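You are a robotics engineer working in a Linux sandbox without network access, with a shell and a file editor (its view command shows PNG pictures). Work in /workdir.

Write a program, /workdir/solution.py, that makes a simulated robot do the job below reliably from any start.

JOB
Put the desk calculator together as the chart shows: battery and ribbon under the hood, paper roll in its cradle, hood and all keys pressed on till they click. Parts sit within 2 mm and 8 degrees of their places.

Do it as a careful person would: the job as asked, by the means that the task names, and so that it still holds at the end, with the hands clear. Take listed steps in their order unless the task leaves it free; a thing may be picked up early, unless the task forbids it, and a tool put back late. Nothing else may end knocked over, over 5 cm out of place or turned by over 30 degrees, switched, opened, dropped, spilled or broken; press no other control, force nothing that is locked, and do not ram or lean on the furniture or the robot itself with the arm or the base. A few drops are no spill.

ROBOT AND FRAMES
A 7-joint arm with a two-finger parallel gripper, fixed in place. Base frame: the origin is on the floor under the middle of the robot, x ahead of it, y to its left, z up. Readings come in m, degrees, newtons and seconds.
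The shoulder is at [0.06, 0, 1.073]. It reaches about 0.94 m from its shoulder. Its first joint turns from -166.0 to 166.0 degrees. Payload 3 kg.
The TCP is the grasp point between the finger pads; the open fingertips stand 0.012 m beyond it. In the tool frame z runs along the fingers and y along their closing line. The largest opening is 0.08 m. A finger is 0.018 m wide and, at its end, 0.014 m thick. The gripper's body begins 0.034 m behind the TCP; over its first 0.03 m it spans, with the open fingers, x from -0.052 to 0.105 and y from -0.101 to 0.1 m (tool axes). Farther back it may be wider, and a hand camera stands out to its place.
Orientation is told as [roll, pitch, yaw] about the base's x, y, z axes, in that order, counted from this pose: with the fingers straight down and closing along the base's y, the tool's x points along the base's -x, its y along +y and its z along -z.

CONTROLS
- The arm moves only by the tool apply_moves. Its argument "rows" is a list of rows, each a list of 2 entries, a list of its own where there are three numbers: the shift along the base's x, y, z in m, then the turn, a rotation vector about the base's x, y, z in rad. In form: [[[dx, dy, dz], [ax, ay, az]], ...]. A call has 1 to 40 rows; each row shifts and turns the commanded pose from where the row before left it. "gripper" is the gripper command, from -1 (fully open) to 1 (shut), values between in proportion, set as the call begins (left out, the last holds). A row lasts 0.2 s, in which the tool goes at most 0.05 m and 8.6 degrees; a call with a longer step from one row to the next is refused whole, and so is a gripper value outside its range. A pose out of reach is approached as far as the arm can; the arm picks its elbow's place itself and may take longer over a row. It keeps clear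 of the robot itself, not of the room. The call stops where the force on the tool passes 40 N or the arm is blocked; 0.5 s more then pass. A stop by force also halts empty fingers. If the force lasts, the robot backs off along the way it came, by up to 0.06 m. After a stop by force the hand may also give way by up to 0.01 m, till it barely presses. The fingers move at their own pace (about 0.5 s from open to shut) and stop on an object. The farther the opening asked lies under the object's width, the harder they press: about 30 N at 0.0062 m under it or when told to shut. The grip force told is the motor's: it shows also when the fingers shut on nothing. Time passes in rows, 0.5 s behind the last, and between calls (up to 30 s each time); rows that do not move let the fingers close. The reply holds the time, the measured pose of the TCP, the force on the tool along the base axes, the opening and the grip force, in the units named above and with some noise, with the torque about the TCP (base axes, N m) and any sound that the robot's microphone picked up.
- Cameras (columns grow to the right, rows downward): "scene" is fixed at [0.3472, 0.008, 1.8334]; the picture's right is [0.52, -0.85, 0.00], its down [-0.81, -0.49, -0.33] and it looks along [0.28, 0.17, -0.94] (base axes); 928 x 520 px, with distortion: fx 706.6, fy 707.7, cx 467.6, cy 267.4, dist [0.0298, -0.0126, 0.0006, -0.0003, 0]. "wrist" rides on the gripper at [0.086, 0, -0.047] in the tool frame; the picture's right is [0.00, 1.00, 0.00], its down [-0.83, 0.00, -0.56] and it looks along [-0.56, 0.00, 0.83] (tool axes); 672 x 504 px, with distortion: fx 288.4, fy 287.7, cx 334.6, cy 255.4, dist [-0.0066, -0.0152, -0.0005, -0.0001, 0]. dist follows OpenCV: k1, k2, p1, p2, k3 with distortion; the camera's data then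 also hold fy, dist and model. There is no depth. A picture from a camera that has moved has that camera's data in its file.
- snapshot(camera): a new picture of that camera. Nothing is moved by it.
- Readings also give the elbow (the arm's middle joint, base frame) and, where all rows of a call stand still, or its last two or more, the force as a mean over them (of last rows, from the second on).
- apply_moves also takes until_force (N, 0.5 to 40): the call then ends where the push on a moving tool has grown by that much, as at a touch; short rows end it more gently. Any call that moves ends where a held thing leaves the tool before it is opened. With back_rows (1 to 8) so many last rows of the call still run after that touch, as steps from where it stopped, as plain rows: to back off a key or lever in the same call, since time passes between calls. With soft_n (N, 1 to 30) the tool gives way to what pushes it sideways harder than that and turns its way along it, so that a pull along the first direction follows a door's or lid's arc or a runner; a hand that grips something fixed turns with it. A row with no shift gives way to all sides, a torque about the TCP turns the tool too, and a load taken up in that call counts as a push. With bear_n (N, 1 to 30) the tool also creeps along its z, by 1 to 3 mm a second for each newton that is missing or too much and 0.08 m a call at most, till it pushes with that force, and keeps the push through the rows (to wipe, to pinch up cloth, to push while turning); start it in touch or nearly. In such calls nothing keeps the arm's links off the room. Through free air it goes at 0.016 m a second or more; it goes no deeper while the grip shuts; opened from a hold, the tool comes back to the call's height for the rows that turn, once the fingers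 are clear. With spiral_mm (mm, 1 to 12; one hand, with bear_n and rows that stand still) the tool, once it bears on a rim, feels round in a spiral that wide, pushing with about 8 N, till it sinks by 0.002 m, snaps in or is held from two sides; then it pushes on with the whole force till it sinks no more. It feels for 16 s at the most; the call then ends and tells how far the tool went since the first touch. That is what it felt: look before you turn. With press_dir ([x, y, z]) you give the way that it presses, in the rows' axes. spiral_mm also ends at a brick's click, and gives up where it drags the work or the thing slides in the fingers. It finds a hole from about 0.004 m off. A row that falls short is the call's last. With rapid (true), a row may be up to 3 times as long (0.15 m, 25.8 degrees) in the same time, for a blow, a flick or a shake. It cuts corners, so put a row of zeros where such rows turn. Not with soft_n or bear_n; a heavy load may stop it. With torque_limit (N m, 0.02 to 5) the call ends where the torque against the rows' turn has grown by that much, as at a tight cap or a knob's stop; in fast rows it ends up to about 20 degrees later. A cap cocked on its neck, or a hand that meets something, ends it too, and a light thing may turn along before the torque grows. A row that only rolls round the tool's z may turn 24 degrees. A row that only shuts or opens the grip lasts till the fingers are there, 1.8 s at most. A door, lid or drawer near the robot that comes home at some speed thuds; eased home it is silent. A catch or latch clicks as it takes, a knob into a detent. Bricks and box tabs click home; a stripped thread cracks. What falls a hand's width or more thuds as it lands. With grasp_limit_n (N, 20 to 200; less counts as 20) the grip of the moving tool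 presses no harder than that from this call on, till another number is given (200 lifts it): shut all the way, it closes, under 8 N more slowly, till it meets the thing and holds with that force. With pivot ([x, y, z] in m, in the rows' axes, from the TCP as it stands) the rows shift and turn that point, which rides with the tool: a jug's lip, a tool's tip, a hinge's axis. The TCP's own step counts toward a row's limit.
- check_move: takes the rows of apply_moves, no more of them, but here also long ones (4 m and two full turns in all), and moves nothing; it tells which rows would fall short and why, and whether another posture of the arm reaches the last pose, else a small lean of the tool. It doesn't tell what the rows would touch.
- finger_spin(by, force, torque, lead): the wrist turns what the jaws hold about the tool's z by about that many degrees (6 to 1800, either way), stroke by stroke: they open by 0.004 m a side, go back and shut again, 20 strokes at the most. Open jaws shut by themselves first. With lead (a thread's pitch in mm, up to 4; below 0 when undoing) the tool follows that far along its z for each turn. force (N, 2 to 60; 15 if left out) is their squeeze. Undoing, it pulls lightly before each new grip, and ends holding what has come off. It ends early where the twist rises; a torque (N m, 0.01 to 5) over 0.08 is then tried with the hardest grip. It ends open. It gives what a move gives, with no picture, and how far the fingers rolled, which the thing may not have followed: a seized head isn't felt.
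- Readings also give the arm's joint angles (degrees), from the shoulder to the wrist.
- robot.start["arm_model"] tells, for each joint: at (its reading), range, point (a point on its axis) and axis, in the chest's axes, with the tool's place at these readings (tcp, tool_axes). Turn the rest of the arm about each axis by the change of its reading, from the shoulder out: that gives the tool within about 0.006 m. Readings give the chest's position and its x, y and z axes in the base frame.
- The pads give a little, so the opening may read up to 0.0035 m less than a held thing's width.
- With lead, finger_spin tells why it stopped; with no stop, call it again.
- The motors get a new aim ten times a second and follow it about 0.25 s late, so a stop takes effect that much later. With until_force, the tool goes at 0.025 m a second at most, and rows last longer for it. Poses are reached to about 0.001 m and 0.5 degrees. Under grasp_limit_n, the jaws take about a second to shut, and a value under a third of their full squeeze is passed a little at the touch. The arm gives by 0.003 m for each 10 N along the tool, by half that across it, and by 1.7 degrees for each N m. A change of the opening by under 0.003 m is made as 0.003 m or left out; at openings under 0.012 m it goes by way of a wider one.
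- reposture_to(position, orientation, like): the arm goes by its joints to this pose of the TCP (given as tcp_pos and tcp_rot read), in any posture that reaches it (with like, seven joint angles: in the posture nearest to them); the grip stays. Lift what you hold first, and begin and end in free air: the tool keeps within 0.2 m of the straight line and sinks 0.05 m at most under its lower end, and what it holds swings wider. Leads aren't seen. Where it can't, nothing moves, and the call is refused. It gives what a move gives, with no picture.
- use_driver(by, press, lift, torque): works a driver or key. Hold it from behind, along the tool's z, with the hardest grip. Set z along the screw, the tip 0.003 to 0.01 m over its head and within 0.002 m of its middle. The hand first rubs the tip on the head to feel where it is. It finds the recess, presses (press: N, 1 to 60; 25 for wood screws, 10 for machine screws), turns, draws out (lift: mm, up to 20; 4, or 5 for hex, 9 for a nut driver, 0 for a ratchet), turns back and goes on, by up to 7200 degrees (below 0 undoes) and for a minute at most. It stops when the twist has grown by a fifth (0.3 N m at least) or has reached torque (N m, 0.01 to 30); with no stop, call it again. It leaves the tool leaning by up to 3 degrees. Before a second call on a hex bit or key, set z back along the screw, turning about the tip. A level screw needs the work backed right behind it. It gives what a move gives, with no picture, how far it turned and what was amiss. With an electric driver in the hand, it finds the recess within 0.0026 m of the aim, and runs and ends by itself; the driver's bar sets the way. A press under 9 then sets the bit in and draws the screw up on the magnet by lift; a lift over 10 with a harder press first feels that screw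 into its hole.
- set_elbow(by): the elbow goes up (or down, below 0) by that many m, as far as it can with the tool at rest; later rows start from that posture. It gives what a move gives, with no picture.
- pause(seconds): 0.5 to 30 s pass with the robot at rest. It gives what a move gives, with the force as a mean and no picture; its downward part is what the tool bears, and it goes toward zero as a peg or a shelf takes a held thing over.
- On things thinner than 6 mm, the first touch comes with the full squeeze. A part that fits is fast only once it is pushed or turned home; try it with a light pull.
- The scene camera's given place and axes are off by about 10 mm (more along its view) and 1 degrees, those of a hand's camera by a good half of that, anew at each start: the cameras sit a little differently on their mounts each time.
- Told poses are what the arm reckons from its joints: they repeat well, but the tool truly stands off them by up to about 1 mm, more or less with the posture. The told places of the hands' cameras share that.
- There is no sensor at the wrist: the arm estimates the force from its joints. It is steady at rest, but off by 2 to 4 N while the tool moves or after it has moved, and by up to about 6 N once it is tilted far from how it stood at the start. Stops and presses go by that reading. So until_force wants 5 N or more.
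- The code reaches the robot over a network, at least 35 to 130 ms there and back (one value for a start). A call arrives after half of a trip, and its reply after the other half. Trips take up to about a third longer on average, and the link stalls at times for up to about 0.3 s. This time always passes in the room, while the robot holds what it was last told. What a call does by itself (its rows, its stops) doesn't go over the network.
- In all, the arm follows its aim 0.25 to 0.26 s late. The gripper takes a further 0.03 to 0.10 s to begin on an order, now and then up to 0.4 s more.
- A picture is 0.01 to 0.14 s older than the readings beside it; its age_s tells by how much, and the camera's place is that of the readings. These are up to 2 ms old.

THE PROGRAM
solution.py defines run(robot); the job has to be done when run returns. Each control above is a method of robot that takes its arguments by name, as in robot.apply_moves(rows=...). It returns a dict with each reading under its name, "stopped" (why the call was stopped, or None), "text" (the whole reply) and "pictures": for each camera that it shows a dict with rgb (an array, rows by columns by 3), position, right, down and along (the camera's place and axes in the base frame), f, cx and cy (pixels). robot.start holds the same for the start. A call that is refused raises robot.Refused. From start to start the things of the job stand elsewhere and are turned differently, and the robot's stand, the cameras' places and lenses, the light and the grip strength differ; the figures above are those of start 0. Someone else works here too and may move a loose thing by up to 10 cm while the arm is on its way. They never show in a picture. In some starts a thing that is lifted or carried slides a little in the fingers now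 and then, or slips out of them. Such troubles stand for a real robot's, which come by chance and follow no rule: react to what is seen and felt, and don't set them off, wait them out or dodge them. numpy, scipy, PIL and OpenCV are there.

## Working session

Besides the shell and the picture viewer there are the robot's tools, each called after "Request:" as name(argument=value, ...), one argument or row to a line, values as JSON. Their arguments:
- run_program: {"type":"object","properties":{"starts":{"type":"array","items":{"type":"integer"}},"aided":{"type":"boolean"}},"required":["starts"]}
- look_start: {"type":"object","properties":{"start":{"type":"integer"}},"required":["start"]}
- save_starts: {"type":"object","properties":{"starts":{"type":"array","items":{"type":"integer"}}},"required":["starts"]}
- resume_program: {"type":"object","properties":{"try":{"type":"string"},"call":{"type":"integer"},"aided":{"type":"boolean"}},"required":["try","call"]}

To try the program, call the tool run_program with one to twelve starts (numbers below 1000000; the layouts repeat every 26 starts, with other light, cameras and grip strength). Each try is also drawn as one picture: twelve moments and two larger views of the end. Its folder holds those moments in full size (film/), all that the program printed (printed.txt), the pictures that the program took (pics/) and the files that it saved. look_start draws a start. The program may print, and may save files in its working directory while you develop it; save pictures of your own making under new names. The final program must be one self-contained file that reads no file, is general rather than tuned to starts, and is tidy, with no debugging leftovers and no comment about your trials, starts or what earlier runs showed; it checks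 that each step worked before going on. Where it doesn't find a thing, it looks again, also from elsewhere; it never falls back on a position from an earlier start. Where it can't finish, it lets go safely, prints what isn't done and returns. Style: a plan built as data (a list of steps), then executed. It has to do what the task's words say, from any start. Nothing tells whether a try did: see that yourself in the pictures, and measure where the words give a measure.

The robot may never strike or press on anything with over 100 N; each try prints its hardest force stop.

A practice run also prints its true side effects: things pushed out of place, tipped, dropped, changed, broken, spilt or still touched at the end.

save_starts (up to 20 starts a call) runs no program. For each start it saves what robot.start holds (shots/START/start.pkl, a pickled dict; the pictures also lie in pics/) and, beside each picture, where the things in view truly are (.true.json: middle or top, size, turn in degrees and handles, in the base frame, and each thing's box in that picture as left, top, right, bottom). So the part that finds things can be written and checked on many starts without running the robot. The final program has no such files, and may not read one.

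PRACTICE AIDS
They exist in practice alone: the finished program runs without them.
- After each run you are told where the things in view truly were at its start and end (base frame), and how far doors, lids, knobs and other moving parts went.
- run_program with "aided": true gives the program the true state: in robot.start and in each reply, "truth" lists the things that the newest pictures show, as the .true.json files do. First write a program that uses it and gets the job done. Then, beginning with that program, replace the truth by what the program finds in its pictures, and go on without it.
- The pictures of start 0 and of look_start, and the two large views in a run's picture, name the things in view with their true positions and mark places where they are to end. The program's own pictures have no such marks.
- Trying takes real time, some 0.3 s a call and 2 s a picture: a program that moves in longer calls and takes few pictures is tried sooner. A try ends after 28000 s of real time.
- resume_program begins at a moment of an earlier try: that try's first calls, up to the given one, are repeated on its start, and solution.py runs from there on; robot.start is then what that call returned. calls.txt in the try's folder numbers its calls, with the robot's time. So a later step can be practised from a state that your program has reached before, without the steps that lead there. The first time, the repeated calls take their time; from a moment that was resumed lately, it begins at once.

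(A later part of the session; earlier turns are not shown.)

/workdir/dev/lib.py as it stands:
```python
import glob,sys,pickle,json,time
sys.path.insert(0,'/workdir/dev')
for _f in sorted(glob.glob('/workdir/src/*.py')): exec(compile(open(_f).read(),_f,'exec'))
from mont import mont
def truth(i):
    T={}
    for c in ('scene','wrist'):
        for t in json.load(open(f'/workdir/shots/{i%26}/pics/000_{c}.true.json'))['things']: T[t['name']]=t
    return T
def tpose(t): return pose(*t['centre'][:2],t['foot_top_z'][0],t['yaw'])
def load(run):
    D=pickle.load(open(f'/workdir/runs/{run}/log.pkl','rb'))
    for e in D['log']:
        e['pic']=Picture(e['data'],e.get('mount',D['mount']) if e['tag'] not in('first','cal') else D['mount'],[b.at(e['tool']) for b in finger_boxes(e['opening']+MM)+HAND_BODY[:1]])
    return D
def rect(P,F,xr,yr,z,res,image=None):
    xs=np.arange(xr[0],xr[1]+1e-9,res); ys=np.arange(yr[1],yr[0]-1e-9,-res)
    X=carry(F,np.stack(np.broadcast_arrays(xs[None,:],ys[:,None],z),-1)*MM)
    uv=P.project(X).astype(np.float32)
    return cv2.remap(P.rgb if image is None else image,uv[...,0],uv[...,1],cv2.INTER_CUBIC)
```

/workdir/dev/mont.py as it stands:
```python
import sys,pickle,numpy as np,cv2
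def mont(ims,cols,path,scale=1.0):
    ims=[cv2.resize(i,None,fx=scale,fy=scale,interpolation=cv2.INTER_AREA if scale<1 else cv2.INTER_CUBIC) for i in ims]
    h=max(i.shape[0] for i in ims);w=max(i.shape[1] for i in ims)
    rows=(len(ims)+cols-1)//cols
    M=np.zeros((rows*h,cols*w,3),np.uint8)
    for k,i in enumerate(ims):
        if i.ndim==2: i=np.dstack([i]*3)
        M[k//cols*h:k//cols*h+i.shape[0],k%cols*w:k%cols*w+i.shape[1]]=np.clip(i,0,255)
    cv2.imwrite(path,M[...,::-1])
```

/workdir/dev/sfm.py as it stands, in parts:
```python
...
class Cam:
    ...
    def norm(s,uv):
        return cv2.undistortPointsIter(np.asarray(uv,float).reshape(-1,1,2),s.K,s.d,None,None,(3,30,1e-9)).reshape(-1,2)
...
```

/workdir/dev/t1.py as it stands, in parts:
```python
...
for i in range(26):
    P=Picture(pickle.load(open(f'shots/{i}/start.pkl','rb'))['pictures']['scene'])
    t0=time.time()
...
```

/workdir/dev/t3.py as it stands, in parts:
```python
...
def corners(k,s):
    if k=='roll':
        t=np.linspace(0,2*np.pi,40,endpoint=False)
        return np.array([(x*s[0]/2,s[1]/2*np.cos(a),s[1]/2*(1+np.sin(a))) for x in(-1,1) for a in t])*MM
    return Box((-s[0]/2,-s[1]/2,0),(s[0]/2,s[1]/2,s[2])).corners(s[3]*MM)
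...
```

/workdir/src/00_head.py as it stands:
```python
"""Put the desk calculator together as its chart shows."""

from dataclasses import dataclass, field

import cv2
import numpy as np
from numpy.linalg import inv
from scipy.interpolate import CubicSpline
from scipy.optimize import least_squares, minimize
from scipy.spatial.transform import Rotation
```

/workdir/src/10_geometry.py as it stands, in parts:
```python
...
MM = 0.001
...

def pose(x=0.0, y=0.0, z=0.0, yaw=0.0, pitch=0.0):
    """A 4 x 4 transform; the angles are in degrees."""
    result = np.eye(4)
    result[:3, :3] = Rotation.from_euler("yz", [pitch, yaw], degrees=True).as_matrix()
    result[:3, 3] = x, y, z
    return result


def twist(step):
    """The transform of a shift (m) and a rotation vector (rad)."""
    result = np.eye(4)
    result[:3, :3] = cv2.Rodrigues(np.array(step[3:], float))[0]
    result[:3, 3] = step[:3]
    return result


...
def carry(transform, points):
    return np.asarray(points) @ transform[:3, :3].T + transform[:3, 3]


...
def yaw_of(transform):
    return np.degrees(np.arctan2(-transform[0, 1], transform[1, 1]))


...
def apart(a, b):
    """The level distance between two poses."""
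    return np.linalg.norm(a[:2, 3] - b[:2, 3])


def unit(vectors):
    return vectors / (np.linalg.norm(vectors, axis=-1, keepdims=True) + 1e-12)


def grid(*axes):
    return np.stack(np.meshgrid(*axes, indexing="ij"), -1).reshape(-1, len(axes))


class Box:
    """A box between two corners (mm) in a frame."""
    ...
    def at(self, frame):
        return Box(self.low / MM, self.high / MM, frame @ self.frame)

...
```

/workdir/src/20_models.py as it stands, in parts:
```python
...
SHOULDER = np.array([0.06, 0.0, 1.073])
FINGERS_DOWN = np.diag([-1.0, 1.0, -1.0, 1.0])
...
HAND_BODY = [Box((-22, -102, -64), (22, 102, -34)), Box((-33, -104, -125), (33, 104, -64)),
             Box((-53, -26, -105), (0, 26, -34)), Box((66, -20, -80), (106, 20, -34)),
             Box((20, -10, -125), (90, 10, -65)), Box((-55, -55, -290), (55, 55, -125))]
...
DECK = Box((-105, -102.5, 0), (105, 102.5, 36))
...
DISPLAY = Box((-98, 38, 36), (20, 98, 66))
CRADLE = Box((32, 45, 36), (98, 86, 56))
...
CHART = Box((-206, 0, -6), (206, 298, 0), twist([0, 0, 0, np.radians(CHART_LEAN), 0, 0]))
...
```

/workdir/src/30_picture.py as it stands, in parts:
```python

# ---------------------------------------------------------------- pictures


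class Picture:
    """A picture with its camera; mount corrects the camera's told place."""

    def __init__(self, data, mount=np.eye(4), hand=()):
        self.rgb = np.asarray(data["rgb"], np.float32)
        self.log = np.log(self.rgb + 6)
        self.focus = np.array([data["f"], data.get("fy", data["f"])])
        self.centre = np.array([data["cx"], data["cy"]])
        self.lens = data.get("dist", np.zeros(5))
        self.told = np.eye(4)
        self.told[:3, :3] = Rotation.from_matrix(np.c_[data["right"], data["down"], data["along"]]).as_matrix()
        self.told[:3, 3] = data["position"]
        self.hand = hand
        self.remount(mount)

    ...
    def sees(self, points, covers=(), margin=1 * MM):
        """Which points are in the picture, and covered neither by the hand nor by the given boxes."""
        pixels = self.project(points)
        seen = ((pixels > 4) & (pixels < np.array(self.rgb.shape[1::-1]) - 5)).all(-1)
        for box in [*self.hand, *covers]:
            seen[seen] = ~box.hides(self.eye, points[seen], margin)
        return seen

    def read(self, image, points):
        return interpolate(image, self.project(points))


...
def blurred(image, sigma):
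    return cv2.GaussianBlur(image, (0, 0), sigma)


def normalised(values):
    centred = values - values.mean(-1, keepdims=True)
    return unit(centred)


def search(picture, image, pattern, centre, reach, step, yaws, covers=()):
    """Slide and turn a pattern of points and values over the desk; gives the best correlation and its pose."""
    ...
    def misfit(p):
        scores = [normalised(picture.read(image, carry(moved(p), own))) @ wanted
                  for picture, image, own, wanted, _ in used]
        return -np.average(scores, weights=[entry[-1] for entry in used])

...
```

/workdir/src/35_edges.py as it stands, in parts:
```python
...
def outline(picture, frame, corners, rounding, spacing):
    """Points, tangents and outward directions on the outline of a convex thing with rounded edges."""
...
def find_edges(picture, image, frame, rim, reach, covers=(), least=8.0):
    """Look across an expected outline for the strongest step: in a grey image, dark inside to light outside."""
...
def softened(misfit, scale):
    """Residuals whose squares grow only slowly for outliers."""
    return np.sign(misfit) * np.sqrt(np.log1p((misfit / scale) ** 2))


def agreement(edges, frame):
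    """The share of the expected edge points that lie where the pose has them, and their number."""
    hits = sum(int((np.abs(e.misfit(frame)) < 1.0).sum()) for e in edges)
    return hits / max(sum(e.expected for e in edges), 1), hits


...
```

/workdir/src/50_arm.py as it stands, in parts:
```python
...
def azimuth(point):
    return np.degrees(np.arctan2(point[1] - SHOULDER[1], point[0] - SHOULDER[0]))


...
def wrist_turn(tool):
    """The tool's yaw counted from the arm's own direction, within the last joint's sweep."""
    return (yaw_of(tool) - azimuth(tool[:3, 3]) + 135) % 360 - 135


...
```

View /workdir/start0/pics/000_scene.png

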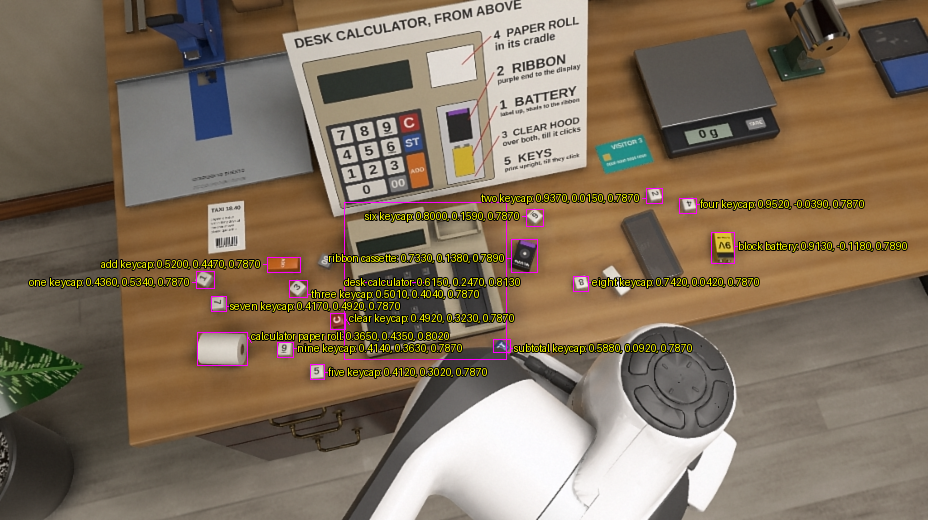

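```bash
cd /workdir; cat > dev/v1.py <<'E'
exec(open('dev/lib.py').read())
D=load('007_start13')
print([e['tag'] for e in D['log']])
ims=[e['pic'].rgb for e in D['log'] if e['tag']=='survey']
mont(ims,3,'/tmp/a.png',0.8)
E
python3 dev/v1.py; sed -n 1,60p dev/t3.py
```

```text
['first', 'cal', 'cal', 'cal', 'cal', 'cal', 'cal', 'cal', 'survey', 'survey', 'survey', 'survey', 'survey', 'survey', 'survey', 'survey', 'survey', 'close', 'close', 'close', 'close', 'close', 'close', 'close', 'close', 'close', 'close', 'close', 'close', 'close', 'close', 'close', 'close', 'close', 'close', 'close', 'close', 'close', 'close', 'close', 'close', 'close', 'close', 'close', 'close', 'close', 'close', 'close', 'close', 'close']
exec(open('dev/lib.py').read())
D=load('007_start13'); T=truth(13)
S=[e for e in D['log'] if e['tag']=='survey']; pics=[e['pic'] for e in D['log']]
def ray(P,uv,z):
    n=(np.array(uv)-P.centre)/P.focus; d=P.frame[:3,:3]@np.r_[n,1]; return P.eye+d*(z-P.eye[2])/d[2]
start={k.split()[-2] if k.endswith('keycap') else k.split()[-1]:tpose(t) for k,t in T.items()}; start.pop('calculator')
start['zero']=pose(0.725,0.189,0.78,-48)
p=ray(S[0]['pic'],(531/.95,204/.95),0.794); q=ray(S[0]['pic'],(540/.95,204/.95),0.794); start['double']=pose(p[0],p[1],0.78,np.degrees(np.arctan2(*(q-p)[1::-1])))
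p=ray(S[6]['pic'],((765-638)/.95,(690-479)/.95),0.795); q=ray(S[6]['pic'],((900-638)/.95,(703-479)/.95),0.795); start['hood']=pose(*((p+q)/2)[:2],0.78,np.degrees(np.arctan2(*(q-p)[1::-1]))+90)
size={k:(19,19,14,1.5) for k in start}; size.update(zero=(47,19,14,1.5),add=(19,47,14,1.5),battery=(26,45,17.5,1.5),cassette=(30,44,18,1),hood=(49,113,22,2),roll=(57,45,45,0))
w=unit(np.array([1.33,1,0.65])); a=unit(np.cross(w,[0,1,0])); M=np.c_[0.3*w,a,np.cross(w,a)].astype(np.float32)
for P in pics: P.c=P.rgb@M
def corners(k,s):
    if k=='roll':
        t=np.linspace(0,2*np.pi,40,endpoint=False)
        return np.array([(x*s[0]/2,s[1]/2*np.cos(a),s[1]/2*(1+np.sin(a))) for x in(-1,1) for a in t])*MM
    return Box((-s[0]/2,-s[1]/2,0),(s[0]/2,s[1]/2,s[2])).corners(s[3]*MM)
covers=[b.at(D['calc']) for b in (DECK,DISPLAY,CRADLE)]+[CHART.at(D['chart'])]
out={}
for k,F0 in start.items():
    s=np.array(size[k],float); x=np.zeros(4)
    use=[P for P in pics if P.sees(carry(F0,corners(k,s)),covers).all() and np.linalg.norm(P.eye-F0[:3,3])<0.22]
    fr=lambda x:F0@pose(x[0]*MM,x[1]*MM,x[2]*MM,x[3])
    for reach in (10,6,3,2,2,2):
        E=[find_edges(P,P.c,fr(x),outline(P,fr(x),corners(k,s),s[3]*MM,2*MM),reach) for P in use]
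        def res(p):
            sc=np.diag([*(p[4:7]/s[:3]),1]) 
            return np.r_[softened(np.concatenate([e.misfit(fr(p)@sc) for e in E]),reach/4),(p[4:7]-size[k][:3])/(1 if reach<4 else 0.05),p[2]/0.1]
        r=least_squares(res,np.r_[x,s[:3]]); x=r.x[:4]; s[:3]=r.x[4:]
    print(k,len(use),np.round(x,2),np.round(s,2),agreement(E,fr(x)),np.round(np.median(np.abs(np.concatenate([e.misfit(fr(x)) for e in E]))),2))
    use=sorted(use,key=lambda P:np.linalg.norm(P.eye-F0[:3,3]))[:8]
    h=size[k][2]; L=12 if max(size[k][:2])<20 else (26 if k!='hood' else 60)
    out[k]=(fr(x),np.array([rect(P,fr(x),(-L,L),(-L,L),h,L/120) for P in use]))
pickle.dump(out,open('dev/tops13.pkl','wb'))
mont([np.median(v[1],0) for v in out.values()],7,'/tmp/a.png')
```

View /tmp/a.png

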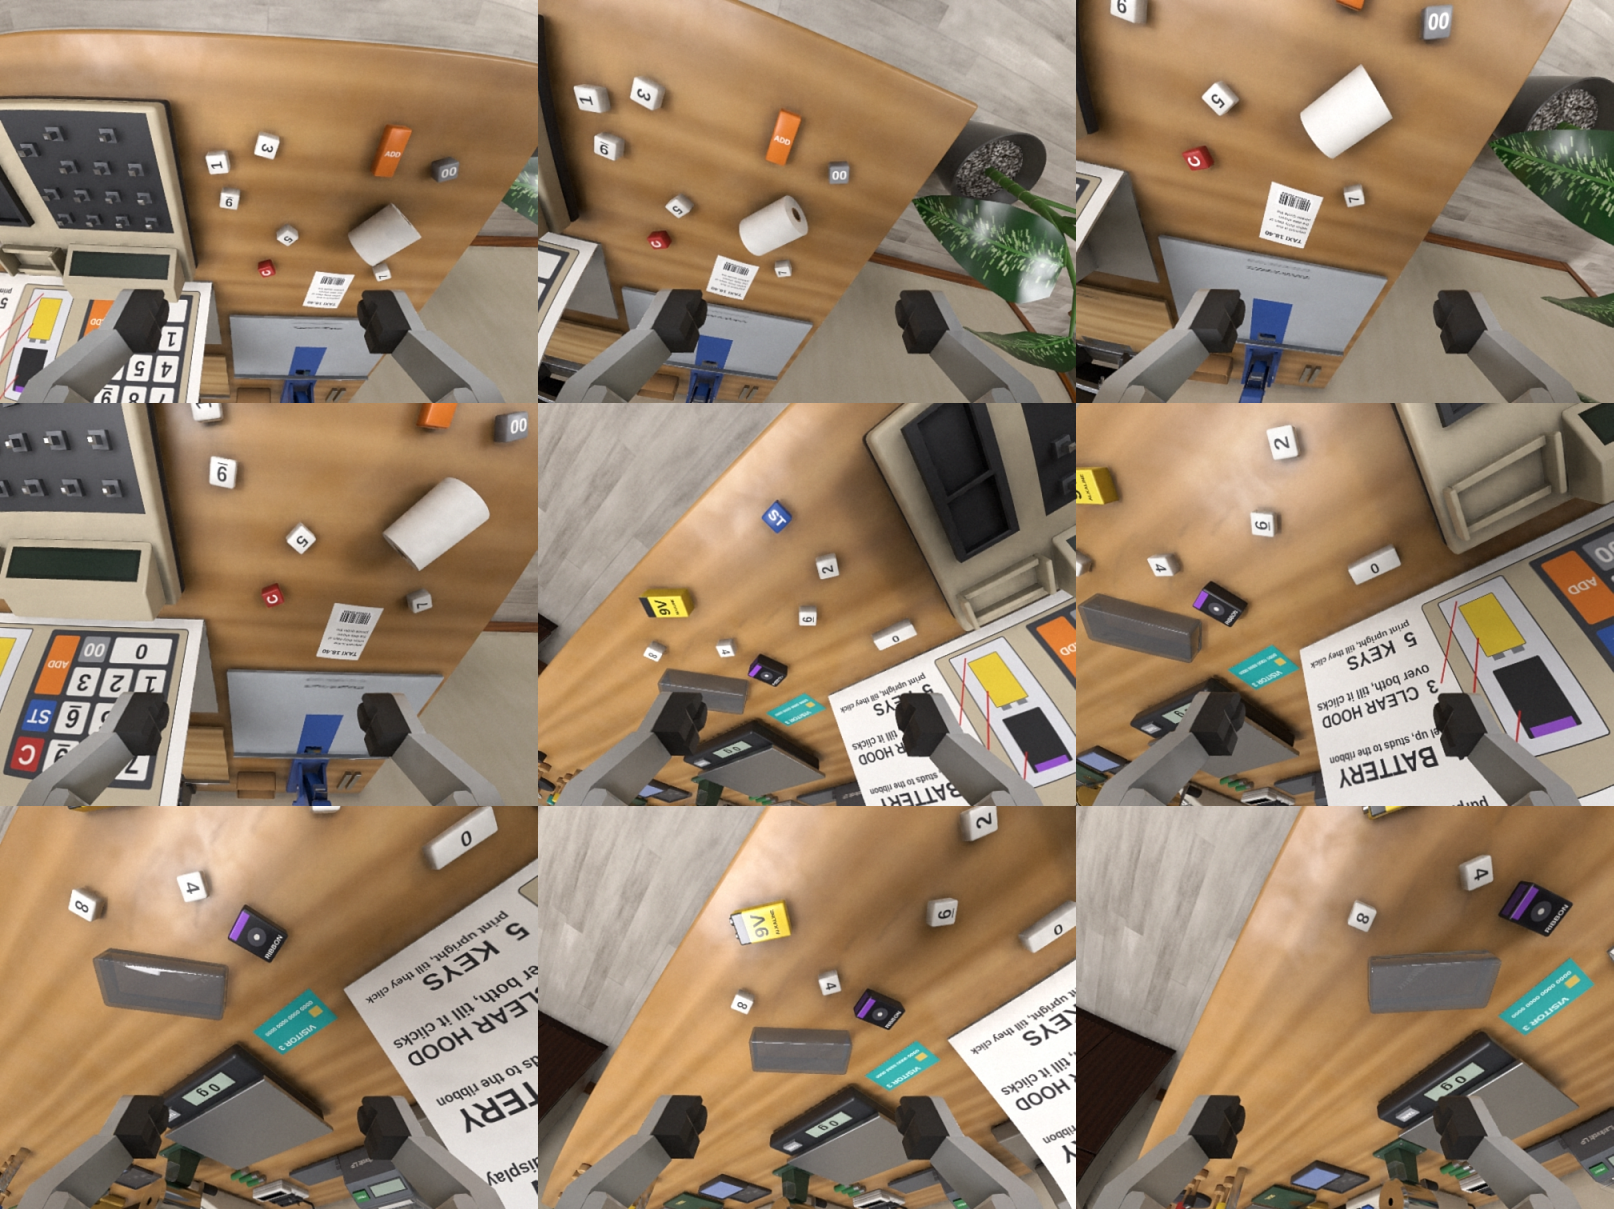

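```bash
cd /workdir; cat > dev/r1.py <<'E'
exec(open('dev/lib.py').read())
def margin(tool):
    flange = carry(tool, [0, 0, -0.207]) - SHOULDER
    sideways = unit(flange - tool[:3, 2] * (flange @ tool[:3, 2]))
    return 0.712-np.linalg.norm(flange - 0.088 * sideways)
for i in range(26):
    T=truth(i); out=[]
    for k,t in T.items():
        if k=='desk calculator': continue
        F=tpose(t); r=np.linalg.norm(F[:2,3]-SHOULDER[:2])
        if r<0.80: continue
        h=t['foot_top_z'][1]-t['foot_top_z'][0]
        sq=k.endswith('keycap') and not k.startswith(('add','zero'))
        yaws=[0,90,180,270] if sq else ([0,180] if k.startswith('zero') else [90,270])
        if 'battery' in k or 'ribbon' in k or 'add' in k or 'zero' in k or 'roll' in k: yaws=[0,90,180,270]
        best=None;mm=-9
        for p in [0,10,20,25,30,35,40,45]:
            for y in yaws:
                for s in (1,-1):
                    tool=F@pose(0,0,h-0.0025,y,s*p)@FINGERS_DOWN@pose(0,0,-0.0095)
                    low=min(b.at(tool).corners()[:,2].min() for b in HAND_BODY)-0.78
                    if low<0.004 or not -105<wrist_turn(tool)<195: continue
                    mm=max(mm,margin(tool))
                    if margin(tool)>0 and best is None: best=s*p
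        out.append(f"{k.split()[0 if k.endswith('keycap') else -1]} r{r:.3f} p{best} m{mm*1e3:.0f}")
    if out: print(i,'; '.join(out))
E
python3 dev/r1.py; cat dev/kin.py | head -60
```

```text
0 battery r0.861 p40 m8; four r0.893 pNone m-18; two r0.877 pNone m-2
1 battery r0.819 p10 m80; two r0.827 p-10 m66
2 two r0.855 p-20 m14
3 cassette r0.813 p-10 m55; two r0.837 p-20 m61
4 roll r0.817 p-10 m71
5 cassette r0.845 p20 m54
7 four r0.826 p10 m71
11 cassette r0.833 p-20 m34; eight r0.807 p-10 m66
15 two r0.857 p-20 m42
17 eight r0.829 p-10 m38; six r0.801 p10 m72
18 roll r0.821 p-10 m82; three r0.812 p10 m85
22 battery r0.801 p-10 m76
23 eight r0.897 pNone m-24; four r0.871 p35 m19; two r0.895 p40 m5
25 cassette r0.882 p35 m16; eight r0.888 pNone m-18
import numpy as np, pickle, json
from scipy.spatial.transform import Rotation as Rot
s=pickle.load(open('shots/0/start.pkl','rb'))
m=s['arm_model']
P=np.array(m['point']);A=np.array(m['axis'])
print('upper',np.linalg.norm(P[3]-P[1]),'fore',np.linalg.norm(P[4]-P[3]),'wrist->tcp',np.array(m['tcp'])-P[5])
for i in range(26):
    d=json.load(open(f'shots/{i}/pics/000_scene.true.json'))
    r=sorted([(round(float(np.hypot(t['centre'][0]-.06,t['centre'][1])),3),t['name'].split()[0]) for t in d['things']])[::-1]
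    print(i,[x for x in r if x[0]>0.78])
```

```bash
cd /workdir; cat > dev/v2.py <<'E'
exec(open('dev/lib.py').read())
ims=[]
for i in range(26):
    s=pickle.load(open(f'shots/{i}/start.pkl','rb')); P=Picture(s['pictures']['scene']); T=truth(i)
    c=tpose(T['desk calculator']); az=azimuth(c[:3,3])
    F=pose(*c[:3,3],az-90)
    im=np.clip(rect(P,F,(-520,520),(-260,300),10,2.0),0,255).astype(np.uint8).copy()
    a=np.linspace(0,2*np.pi,400)
    for r,col in ((0.80,(0,255,0)),(0.86,(255,0,0))):
        q=carry(inv(F),np.c_[0.06+r*np.cos(a),r*np.sin(a),0*a+.78])/MM
        cv2.polylines(im,[np.c_[(q[:,0]+520)/2,(300-q[:,1])/2].astype(np.int32)],False,col,1)
    cv2.putText(im,str(i),(5,20),0,0.7,(255,255,0),2)
    ims.append(im)
mont(ims[:12],3,'/tmp/a.png');mont(ims[12:],3,'/tmp/b.png')
E
python3 dev/v2.py
```

```text
(no output)
```

View /tmp/a.png

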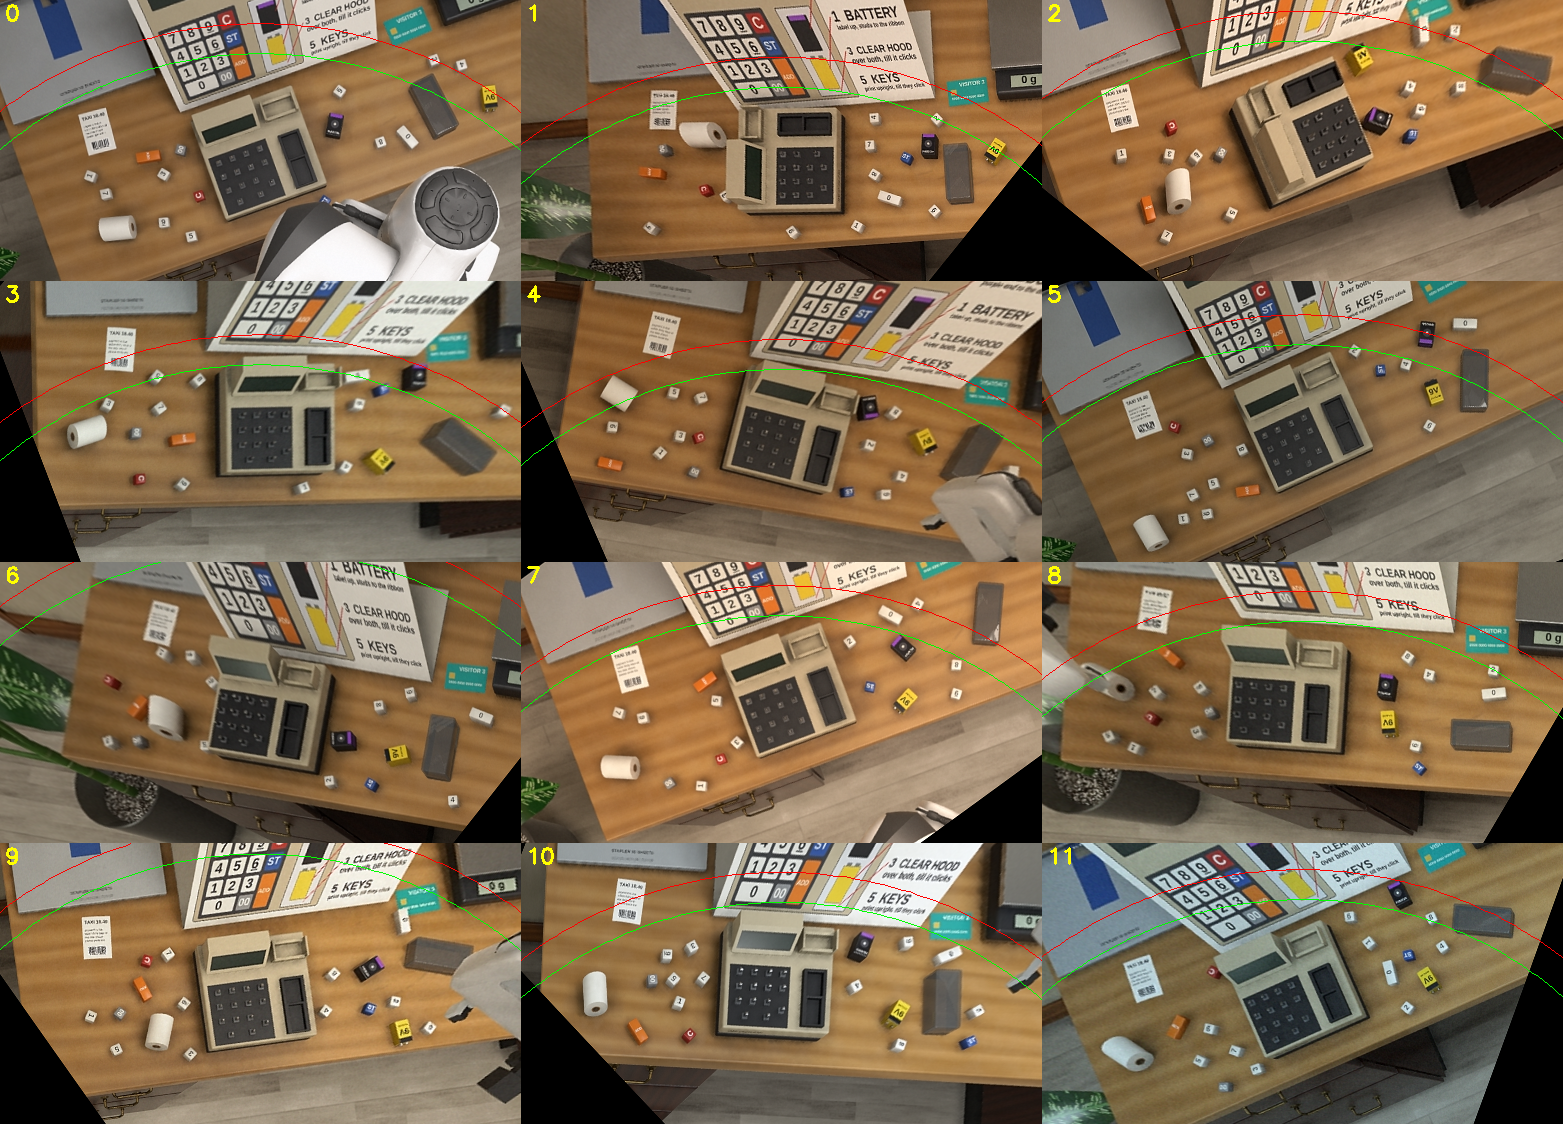

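View /tmp/b.png

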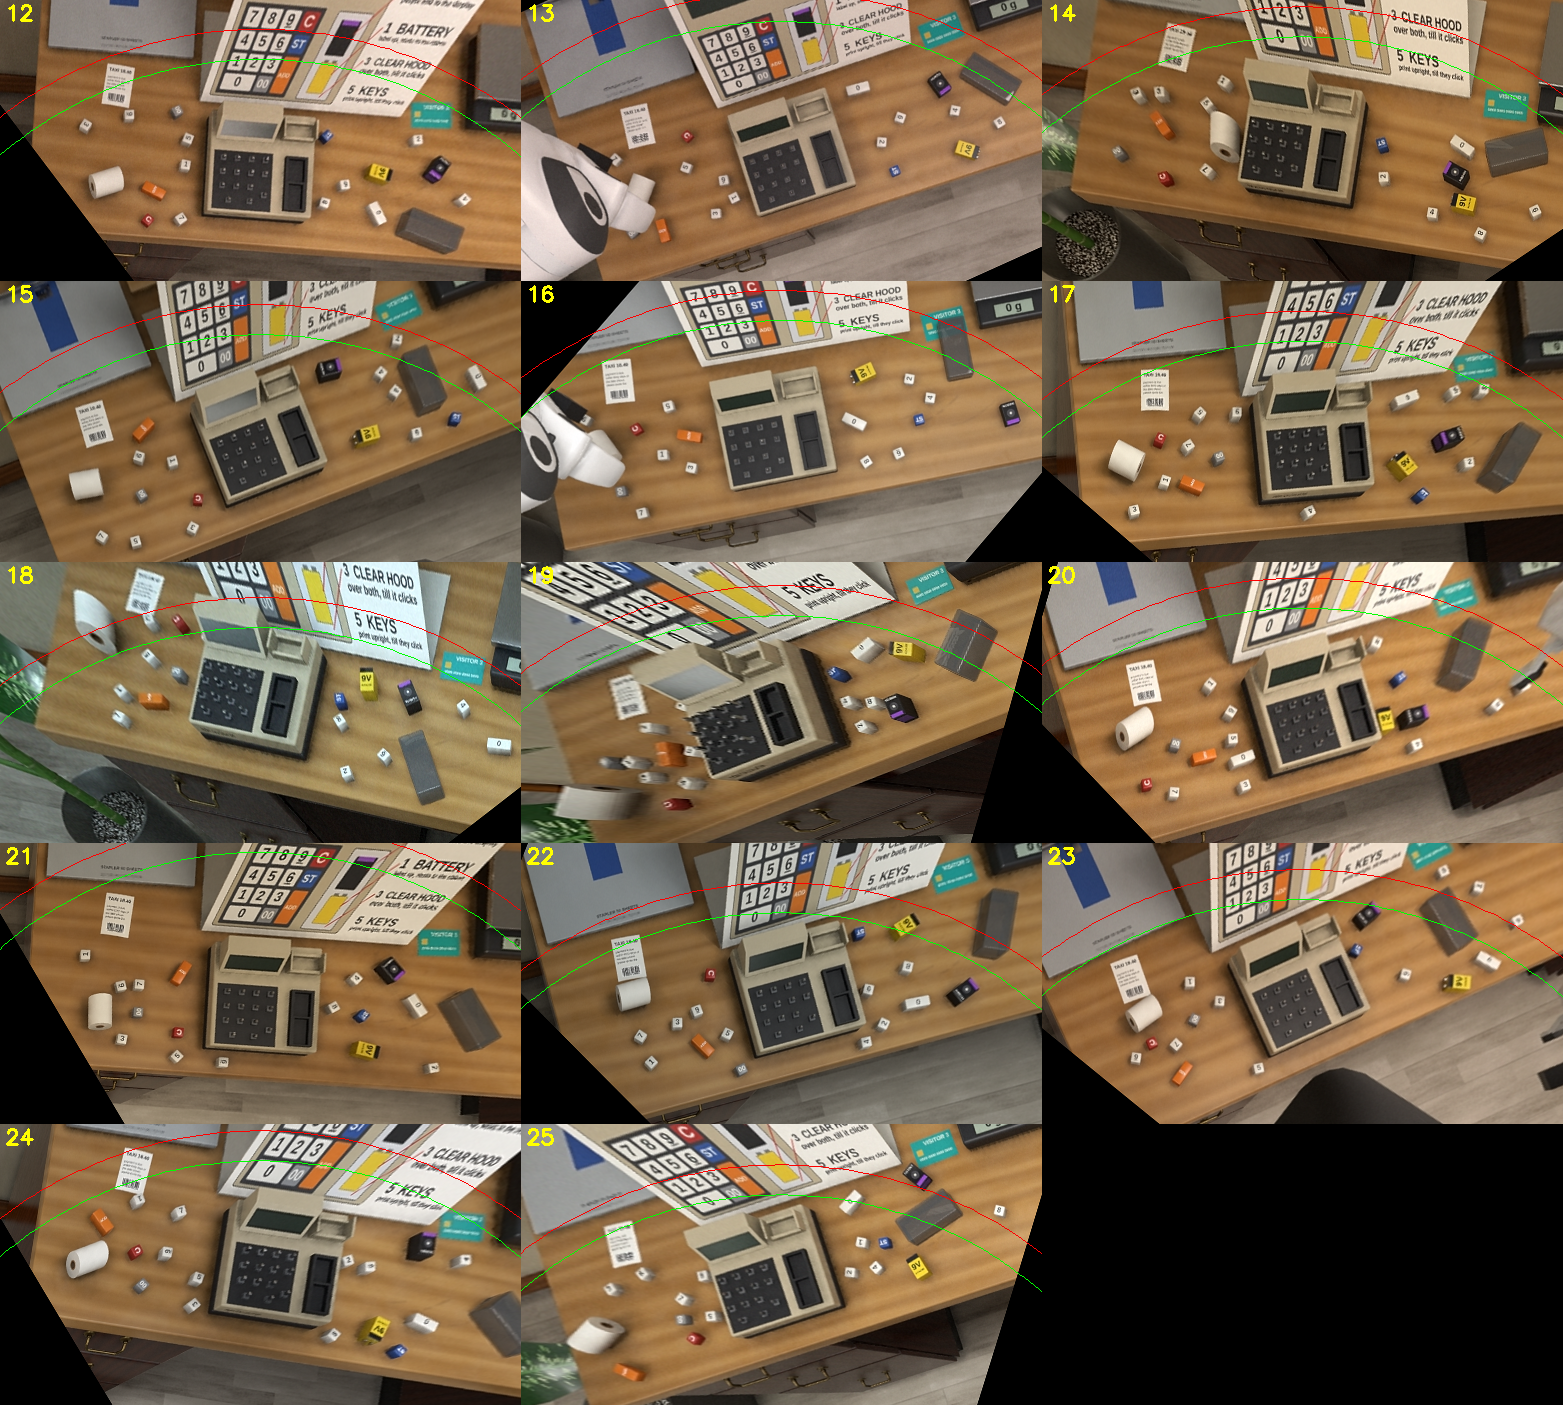

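```bash
cd /workdir; cat > src/25_parts.py <<'E'

# ---------------------------------------------------------------- the parts (mm)

# Print as strokes: (contrast, width, "x,y x,y ... | ...") through points about the part's middle.
PRINT = {
    "7": [(-1, 1.6, "-2.6,5.1 2.5,5 | 2.4,4.3 -0.1,-0.1 -1.2,-3.6")],
    "8": [(-1, 1.5, "-0.1,5.1 2.2,4.2 2,2 -0.1,0.9 -2,2.2 -2,4.1 -0.1,5.1 | 0,0.9 1.9,0.2 2.6,-2.4 -0.1,-3.7 -2.5,-2.1 -1.7,0.2 0,0.9")],
    "9": [(-1, 1.4, "-0.1,5.1 2,4.1 2.2,1.4 0.1,0.2 -2.1,1 -2.1,4 -0.1,5.1 | 2.7,2.7 2.3,-1.8 -0.1,-3.5 -2.3,-2.6 | -2.2,-5.9 2.3,-5.8")],
    "C": [(1, 2.1, "3.2,3.7 0.6,5.1 -3.4,3.5 -3.3,-1.9 0.8,-3.5 3.3,-1.8")],
    "4": [(-1, 1.4, "1.8,4.9 1.8,-3.7 | 1,4.9 -3,-0.9 | -3,-1.5 3.3,-1.7")],
    "5": [(-1, 1.5, "2.3,5.2 -1.9,4.9 | -1.8,5 -2,1.1 | -2,1.1 1.9,1.2 2.8,-2 0.2,-3.6 -2.1,-2.5")],
    "6": [(-1, 1.4, "0.2,1.2 1.9,0.4 2.2,-2.2 0.3,-3.7 -2.2,-2.7 -2.1,0.2 0.2,1.2 | -2.9,-0.9 -2.3,3.3 -0.1,5 1.9,4.1 | -2.8,-6 2.4,-6")],
    "ST": [(1, 1.4, "-1.1,3.5 -4,4.2 -5.7,2.4 -3.3,1 -0.7,-0.5 -2.5,-2.6 -5.9,-1.6 | 1.4,4 6.6,4 | 3.9,4 3.9,-2.5")],
    "1": [(-1, 1.6, "0.1,5 0.1,-3.5 | -0.1,5.1 -2.4,4.2 | -2.4,-3.6 2.4,-3.6")],
    "2": [(-1, 1.5, "-2.8,3.5 -0.1,4.8 2,2.5 -0.6,-0.8 -2.9,-3.2 | -3,-3.8 2.2,-3.9")],
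    "3": [(-1, 1.5, "-2.2,3.6 -0.3,4.7 2.5,3.5 0.8,0.3 | 0.2,0.6 2.8,-1.6 0.6,-4 -2.4,-2.6")],
    "ADD": [(1, 1.1, "-6.2,-1.4 -4.9,2.1 | -4.5,2 -3.1,-1.5 | -5.8,-0.4 -3.6,-0.6 | -1.4,2.1 -1.5,-1.6 | -1.4,2.1 1.1,1.6 1.5,-0.9 -1.6,-1.6 | 3.4,2 3.3,-1.5 | 3.4,2.1 6,1.5 6.2,-1 3.2,-1.5")],
    "0": [(-1, 1.6, "-0.1,5.3 2.1,3.5 1.9,-1.6 0.1,-3.3 -2.1,-2 -2.5,3.2 -0.1,5.3")],
    "00": [(1, 1.6, "-3.6,4.3 -1.8,3 -1.7,-1.6 -3.6,-3.2 -5.7,-1.6 -5.6,3.1 -3.6,4.3 | 3.6,4.3 5.4,3.1 5.5,-1.6 3.6,-3.2 1.5,-1.6 1.7,3.1 3.6,4.3")],
    "battery": [(-1, 1.8, "-5.3,5.7 -3.3,4.3 -3.3,1.7 -5.2,0.4 -7.8,1 -8.1,4.5 -5.3,5.7 | -2.8,2.9 -3.2,-2 -5.8,-3.8 -8.1,-2.8 | 0.4,5.7 3.8,-3.6 | 8,5.6 4.7,-3.6"),
                (-1, 11, "-14,18 14,18")],
    "ribbon": [(0.2, 16, "0,1 0.1,1"), (0.8, 4.6, "0,1 0.1,1"), (0.4, 7, "-9,18 9,18"), (0.35, 4, "-10,-15.5 10,-15.5")],
    "hood": [(1, 54, "0,-34 0,34")],
    "roll": [(1, 50, "-7,0 7,0")],
}


def drawn(strokes, points, blur):
    """The shade of a print at points of its face."""
    flat, shade = points[:, :2] / MM, np.zeros(len(points))
    for contrast, width, paths in strokes:
        distance = np.full(len(points), np.inf)
        for path in paths.split("|"):
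            knots = np.array([knot.split(",") for knot in path.split()], float)
            ends = "periodic" if (knots[0] == knots[-1]).all() else "natural"
            curve = CubicSpline(np.linspace(0, 1, len(knots)), knots, bc_type=ends)(np.linspace(0, 1, 80))
            distance = np.minimum(distance, cKDTree(curve).query(flat)[0])
        shade += contrast * (ndtr((width / 2 - distance) / blur) - ndtr((-width / 2 - distance) / blur))
    return shade


DISC = grid(np.arange(-8, 9), np.arange(-8, 9), [0])
DISC = DISC[np.linalg.norm(DISC, axis=1) < 8.3]
TURNS = np.arange(0, 360, 10)


class Part:
    """A part; its frame lies in the middle of its underside, and is the calculator's when it is seated."""
    printed = True
    rounding = 1.5 * MM
    coarseness = 1.0

    def __init__(self, name, size, seat):
        self.name, self.size, self.seat = name, np.array(size) * MM, pose(*np.array(seat) * MM)
        x, y, self.height = self.size
        self.box = Box(np.array([-x / 2, -y / 2, 0]) / MM, np.array([x / 2, y / 2, self.height]) / MM)
        self.hull = self.box.corners(self.rounding)
        self.level = self.height if self.printed else self.height / 2
        disc = DISC * self.coarseness * MM
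        self.templates = normalised(np.array([drawn(PRINT[name], carry(pose(yaw=-turn), disc), 0.8 * self.coarseness)
                                              for turn in TURNS])).astype(np.float32)
        half_x, half_y = self.size[:2] / 2 - 2 * MM
        self.face = grid(np.linspace(-half_x, half_x, 19), np.linspace(-half_y, half_y, 31), [self.height])
        self.shades = drawn(PRINT[name], self.face, 0.6)


class Key(Part):
    def __init__(self, name, x, y, wide=18.7, long=18.7):
        super().__init__(name, (wide, long, 14.1), (x, y, 41))
        self.face = grid(np.arange(-7.2, 7.3, 0.8), np.arange(-7.2, 7.3, 0.8), [14.1]) * MM
        self.shades = drawn(PRINT[name], self.face, 0.6)


class Cell(Part):
    coarseness = 1.3


class Hood(Part):
    printed = False
    coarseness = 9.0


class Roll(Part):
    printed = False
    rounding = 0.0
    coarseness = 5.5

    def __init__(self, name, size, seat):
        super().__init__(name, size, seat)
        length, across, _ = self.size
        self.hull = np.array([(end * length / 2, across / 2 * np.cos(angle), across / 2 * (1 + np.sin(angle)))
                              for end in (-1, 1) for angle in np.radians(np.arange(0, 360, 10))])


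PARTS = [Cell("battery", (26.4, 44.7, 17.9), (65, -67.5, 37)), Cell("ribbon", (29.4, 43.2, 17.9), (65, -14.3, 37)),
         Hood("hood", (50.7, 114.3, 26.7), (65, -40, 36)), Roll("roll", (57, 45, 45), (65, 65.7, 40)),
         Key("7", -81, 3), Key("8", -53, 3), Key("9", -25, 3), Key("C", 3, 3),
         Key("4", -81, -25), Key("5", -53, -25), Key("6", -25, -25), Key("ST", 3, -25),
         Key("1", -81, -53), Key("2", -53, -53), Key("3", -25, -53), Key("ADD", 3, -67, long=46.7),
         Key("0", -67, -81, wide=46.7), Key("00", -25, -81)]
E
python3 - <<'E'
import re
p='/workdir/src/00_head.py'; s=open(p).read()
s=s.replace("from scipy.spatial.transform import Rotation\n","from scipy.spatial import Delaunay, cKDTree\nfrom scipy.spatial.transform import Rotation\nfrom scipy.special import ndtr\n"); open(p,'w').write(s)
p='/workdir/src/30_picture.py'; s=open(p).read()
s=s.replace('''def normalised(values):
    centred = values - values.mean(-1, keepdims=True)
    return unit(centred)


''','')
s=s.replace("        self.log = np.log(self.rgb + 6)\n","""        self.shade = self.rgb @ np.float32([0.2, 0.5, 0.3])
        self.greyness = (self.rgb[..., 2] - self.rgb[..., 0]) / (self.rgb.sum(2) + 30)
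        self.off_wood = self.rgb @ OFF_WOOD
""")
s=s.replace("# ---------------------------------------------------------------- pictures\n","""# ---------------------------------------------------------------- pictures

# Colour axes in which the desk's grain and shadows count for little.
OFF_WOOD = np.float32([[0.22, 0.17, 0.11], [-0.44, 0.0, 0.90], [-0.50, 0.83, -0.24]]).T
""")
open(p,'w').write(s)
p='/workdir/src/10_geometry.py'; s=open(p).read()
s=s.replace('''def grid(*axes):''','''def normalised(values):
    return unit(values - values.mean(-1, keepdims=True))


def grid(*axes):''')
s=s.replace('''def pose(x=0.0, y=0.0, z=0.0, yaw=0.0, pitch=0.0):''','''def pose(x=0.0, y=0.0, z=0.0, yaw=0.0, pitch=0.0, roll=0.0):''').replace('Rotation.from_euler("yz", [pitch, yaw], degrees=True)','Rotation.from_euler("xyz", [roll, pitch, yaw], degrees=True)')
open(p,'w').write(s)
E
cat > src/40_sight.py <<'E'

# ---------------------------------------------------------------- finding the parts

ON_DESK = np.array([0.01, 0.01, 0.001, 0.003, 0.003, 0.3])


@dataclass
class Sighting:
    part: Part
    frame: np.ndarray
    score: float


def propose(picture, parts, covers, desk):
    """Poses on the desk at which a picture looks like one of the parts, the likeliest first."""
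    found, middle = [], picture.eye[:2] + 0.1 * unit(picture.frame[:2, 2])
    for coarseness in {part.coarseness for part in parts}:
        group = [part for part in parts if part.coarseness == coarseness]
        step, level = coarseness * MM, desk + group[0].level
        axis = np.arange(-0.22 - 9 * step, 0.22 + 9 * step, step)
        floor = grid(middle[0] + axis, middle[1] + axis, [level])
        image = picture.shade if group[0].printed else picture.greyness
        layer = blurred(picture.read(image, floor).reshape(len(axis), -1), 0.5)
        mean = cv2.blur(layer, (11, 11))
        spread = np.sqrt(np.maximum(cv2.blur(layer * layer, (11, 11)) - mean * mean, 0))
        cells = np.argwhere(spread[8:-8, 8:-8] > (0.09 * mean[8:-8, 8:-8] + 2 if group[0].printed else 0.005)) + 8
        places = floor.reshape(len(axis), -1, 3)[tuple(cells.T)]
        seen = picture.sees(places, covers) & (np.linalg.norm(places[:, :2] - picture.eye[:2], axis=1) < 0.27)
        cells, places = cells[seen], places[seen]
        patches = normalised(layer[cells[:, :1] + DISC[:, 0], cells[:, 1:] + DISC[:, 1]])
        for part in group if len(cells) else []:
            match = patches @ part.templates.T
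            best = match.max(1)
            for _ in range(3):
                k = best.argmax()
                if best[k] > 0.6:
                    found.append(Sighting(part, pose(*places[k, :2], desk, TURNS[match[k].argmax()]), float(best[k])))
                best[np.linalg.norm(places - places[k], axis=1) < part.size.min()] = 0
    return sorted(found, key=lambda sighting: -sighting.score)


def print_match(picture, part, frame, covers=()):
    """How well a picture shows the part's print at this pose."""
    points = carry(frame, part.face)
    seen = picture.sees(points, covers)
    if seen.mean() < 0.5:
        return 0.0
    return float(normalised(picture.read(picture.shade, points[seen])) @ normalised(part.shades[seen]))


def fit_part(pictures, part, start, covers=(), leeway=ON_DESK, reaches=(5, 2.5, 1.5)):
    """The pose that fits a part's outline and print best, and the share of its outline that agrees."""
    step, prints = np.zeros(6), []
    for picture in pictures if part.printed else []:
        seen = picture.sees(carry(start, part.face), covers)
        if seen.mean() > 0.5:
            prints.append((picture, part.face[seen], normalised(part.shades[seen])))
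    for reach in reaches:
        frame = start @ twist(step)
        edges = [find_edges(picture, picture.off_wood, frame,
                            outline(picture, frame, part.hull, part.rounding, part.size.sum() / 30), reach, covers)
                 for picture in pictures]

        def residuals(p):
            moved = start @ twist(p)
            outlines = [softened(e.misfit(moved), max(reach / 4, 0.5)) for e in edges]
            shades = [10 * (normalised(picture.read(picture.shade, carry(moved, points))) - wanted)
                      for picture, points, wanted in prints]
            return np.concatenate([*outlines, *shades, p / leeway])

        step = least_squares(residuals, step, jac=slopes(residuals, leeway), x_scale=leeway, max_nfev=8, xtol=1e-3).x
    frame = start @ twist(step)
    return frame, agreement(edges, frame)[0]


def slopes(residuals, leeway):
    """A Jacobian by differences that are wide enough for values read from pictures."""
    widths = np.minimum(leeway, [0.1 * MM] * 3 + [0.005] * 3)

    def jacobian(p):
        here = residuals(p)
        return np.stack([(residuals(p + step) - here) / step.sum() for step in np.diag(widths)], 1)
    return jacobian


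def best_views(pictures, part, frame, covers, count=3):
    """The nearest pictures that show most of the part."""
    good = [picture for picture in pictures if picture.sees(carry(frame, part.hull), covers).mean() > 0.6]
    return sorted(good, key=lambda picture: np.linalg.norm(picture.eye - frame[:3, 3]))[:count]


def examine(pictures, part, frame, covers):
    """Fit a part near a rough pose, whichever way round it lies, and score the fit."""
    views = best_views(pictures, part, frame, covers)
    if not views:
        return Sighting(part, frame, 0.0)
    if not part.printed:
        turns = (0, 45, 90, 135) if isinstance(part, Roll) else (0,)
        fits = [fit_part(views, part, frame @ pose(yaw=turn), covers, reaches=(14, 8, 4, 2, 1.5)) for turn in turns]
        return Sighting(part, *max(fits, key=lambda fit: fit[1]))

    def match(candidate):
        matches = [print_match(view, part, candidate, covers) for view in views]
        return (np.mean(matches) + max(matches)) / 2

    if not isinstance(part, Key):
        frame = max((frame @ pose(yaw=turn) for turn in TURNS), key=match)
    frame, share = fit_part(views, part, frame, covers)
    turned, turned_share = fit_part(views, part, frame @ pose(yaw=180), covers, reaches=(2.5, 1.5))
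    options = [Sighting(part, f, match(f) * (0.5 + 0.5 * s)) for f, s in ((frame, share), (turned, turned_share))]
    return max(options, key=lambda sighting: sighting.score)
E
cat > dev/t5.py <<'E'
exec(open('dev/lib.py').read())
D=load('007_start13'); T=truth(13)
pics=[e['pic'] for e in D['log'] if e['tag']=='survey']
covers=[b.at(D['calc']) for b in (DECK,DISPLAY,CRADLE)]+[CHART.at(D['chart'])]
t=time.time()
S=sorted([s for P in pics for s in propose(P,PARTS,covers,0.78)],key=lambda s:-s.score)
print(len(S),time.time()-t)
for part in PARTS:
    done=[];t=time.time()
    for s in S:
        if s.part is part and len(done)<4 and all(apart(s.frame,d[0].frame)>0.012 for d in done):
            done.append((s,examine(pics,part,s.frame,covers)))
    tt=T.get(NAMES[part.name])
    print(part.name,' | '.join(f"{a.score:.2f}->{b.score:.2f} "+(err(b.frame,tt,part) if tt else str(np.round(b.frame[:3,3],3))+'%.0f'%yaw_of(b.frame)) for a,b in done),round(time.time()-t,1))
E
cat >> dev/lib.py <<'E'
NAMES={'battery':'block battery','ribbon':'ribbon cassette','roll':'calculator paper roll','hood':'hood','7':'seven keycap','8':'eight keycap','9':'nine keycap','C':'clear keycap','4':'four keycap','5':'five keycap','6':'six keycap','ST':'subtotal keycap','1':'one keycap','2':'two keycap','3':'three keycap','ADD':'add keycap','0':'zero keycap','00':'double'}
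def err(F,t,part):
    G=tpose(t)
    if part.name=='battery': G=G@pose(0,-0.00175)
    d=inv(G)@F
    return '(%.1f %.1f %.1f %.0f)'%(*d[:3,3]*1e3,yaw_of(d)) if np.linalg.norm(d[:3,3])<0.01 else 'far'
PART={p.name:p for p in PARTS}
E
time python3 dev/t5.py
```

```text
448 3.0113611221313477
battery 0.92->0.66 (-0.1 1.1 -1.4 1) | 0.74->0.25 far | 0.74->0.29 far | 0.72->0.33 far 1.3
ribbon 1.00->0.86 (0.8 0.4 0.4 -0) | 0.77->0.24 far | 0.77->0.25 far | 0.74->0.30 far 1.1
hood 0.94->0.90 [ 0.862 -0.043  0.78 ]175 | 0.80->0.35 [0.904 0.097 0.779]48 | 0.79->0.35 [0.443 0.556 0.776]130 | 0.78->0.32 [0.888 0.11  0.781]48 0.2
roll 0.92->0.98 (0.6 1.3 0.9 -180) | 0.87->0.98 (0.6 1.3 0.9 -180) | 0.80->0.26 far | 0.80->0.28 far 1.4
7 0.93->0.91 (1.2 -0.9 1.0 1) | 0.82->0.56 far | 0.78->0.65 far | 0.75->0.29 far 0.5
8 0.94->0.89 (-0.3 -0.5 0.4 1) | 0.89->0.86 far | 0.87->0.81 far | 0.86->0.59 far 0.5
9 0.88->0.87 (0.3 -1.1 0.2 1) | 0.83->0.75 far | 0.77->0.41 far | 0.77->0.36 far 0.5
C 0.97->0.91 (0.7 -0.8 0.3 -0) | 0.67->0.29 far | 0.65->0.33 far | 0.65->0.50 far 0.5
4 0.92->0.93 (-1.0 -0.8 0.4 0) | 0.83->0.35 far | 0.78->0.35 far | 0.77->0.37 far 0.5
5 0.96->0.95 (-1.0 -0.4 0.5 0) | 0.86->0.77 far | 0.83->0.76 far | 0.83->0.73 far 0.6
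6 0.94->0.87 (1.0 0.6 0.5 0) | 0.80->0.75 far | 0.79->0.37 far | 0.79->0.42 far 0.5
ST 0.92->0.85 (-0.9 -0.7 -1.2 1) | 0.73->0.36 far | 0.73->0.32 far | 0.69->0.40 far 0.5
1 0.90->0.95 (0.4 0.4 -0.2 0) | 0.79->0.61 far | 0.77->0.66 far | 0.77->0.47 far 0.5
2 0.94->0.89 (1.1 0.7 0.5 0) | 0.81->0.65 far | 0.81->0.77 far | 0.77->0.69 far 0.4
3 0.92->0.94 (-0.4 -0.5 0.1 0) | 0.88->0.80 far | 0.82->0.74 far | 0.81->0.75 far 0.4
ADD 0.94->0.90 (-0.3 1.4 1.0 0) | 0.90->0.38 far | 0.90->0.31 far | 0.89->0.41 far 0.6
0 0.96->0.93 [0.724 0.189 0.78 ]-48 | 0.88->0.56 [0.432 0.349 0.78 ]-53 | 0.88->0.55 [ 0.792 -0.101  0.781]-30 | 0.85->0.54 [0.71  0.084 0.78 ]-171 0.6
00 0.97->0.88 [0.25  0.468 0.781]156 | 0.77->0.36 [0.931 0.089 0.773]137 | 0.70->0.35 [0.912 0.089 0.781]139 | 0.68->0.35 [0.908 0.105 0.78 ]138 0.6
real	0m16.031s
user	0m19.350s
sys	0m0.800s
```

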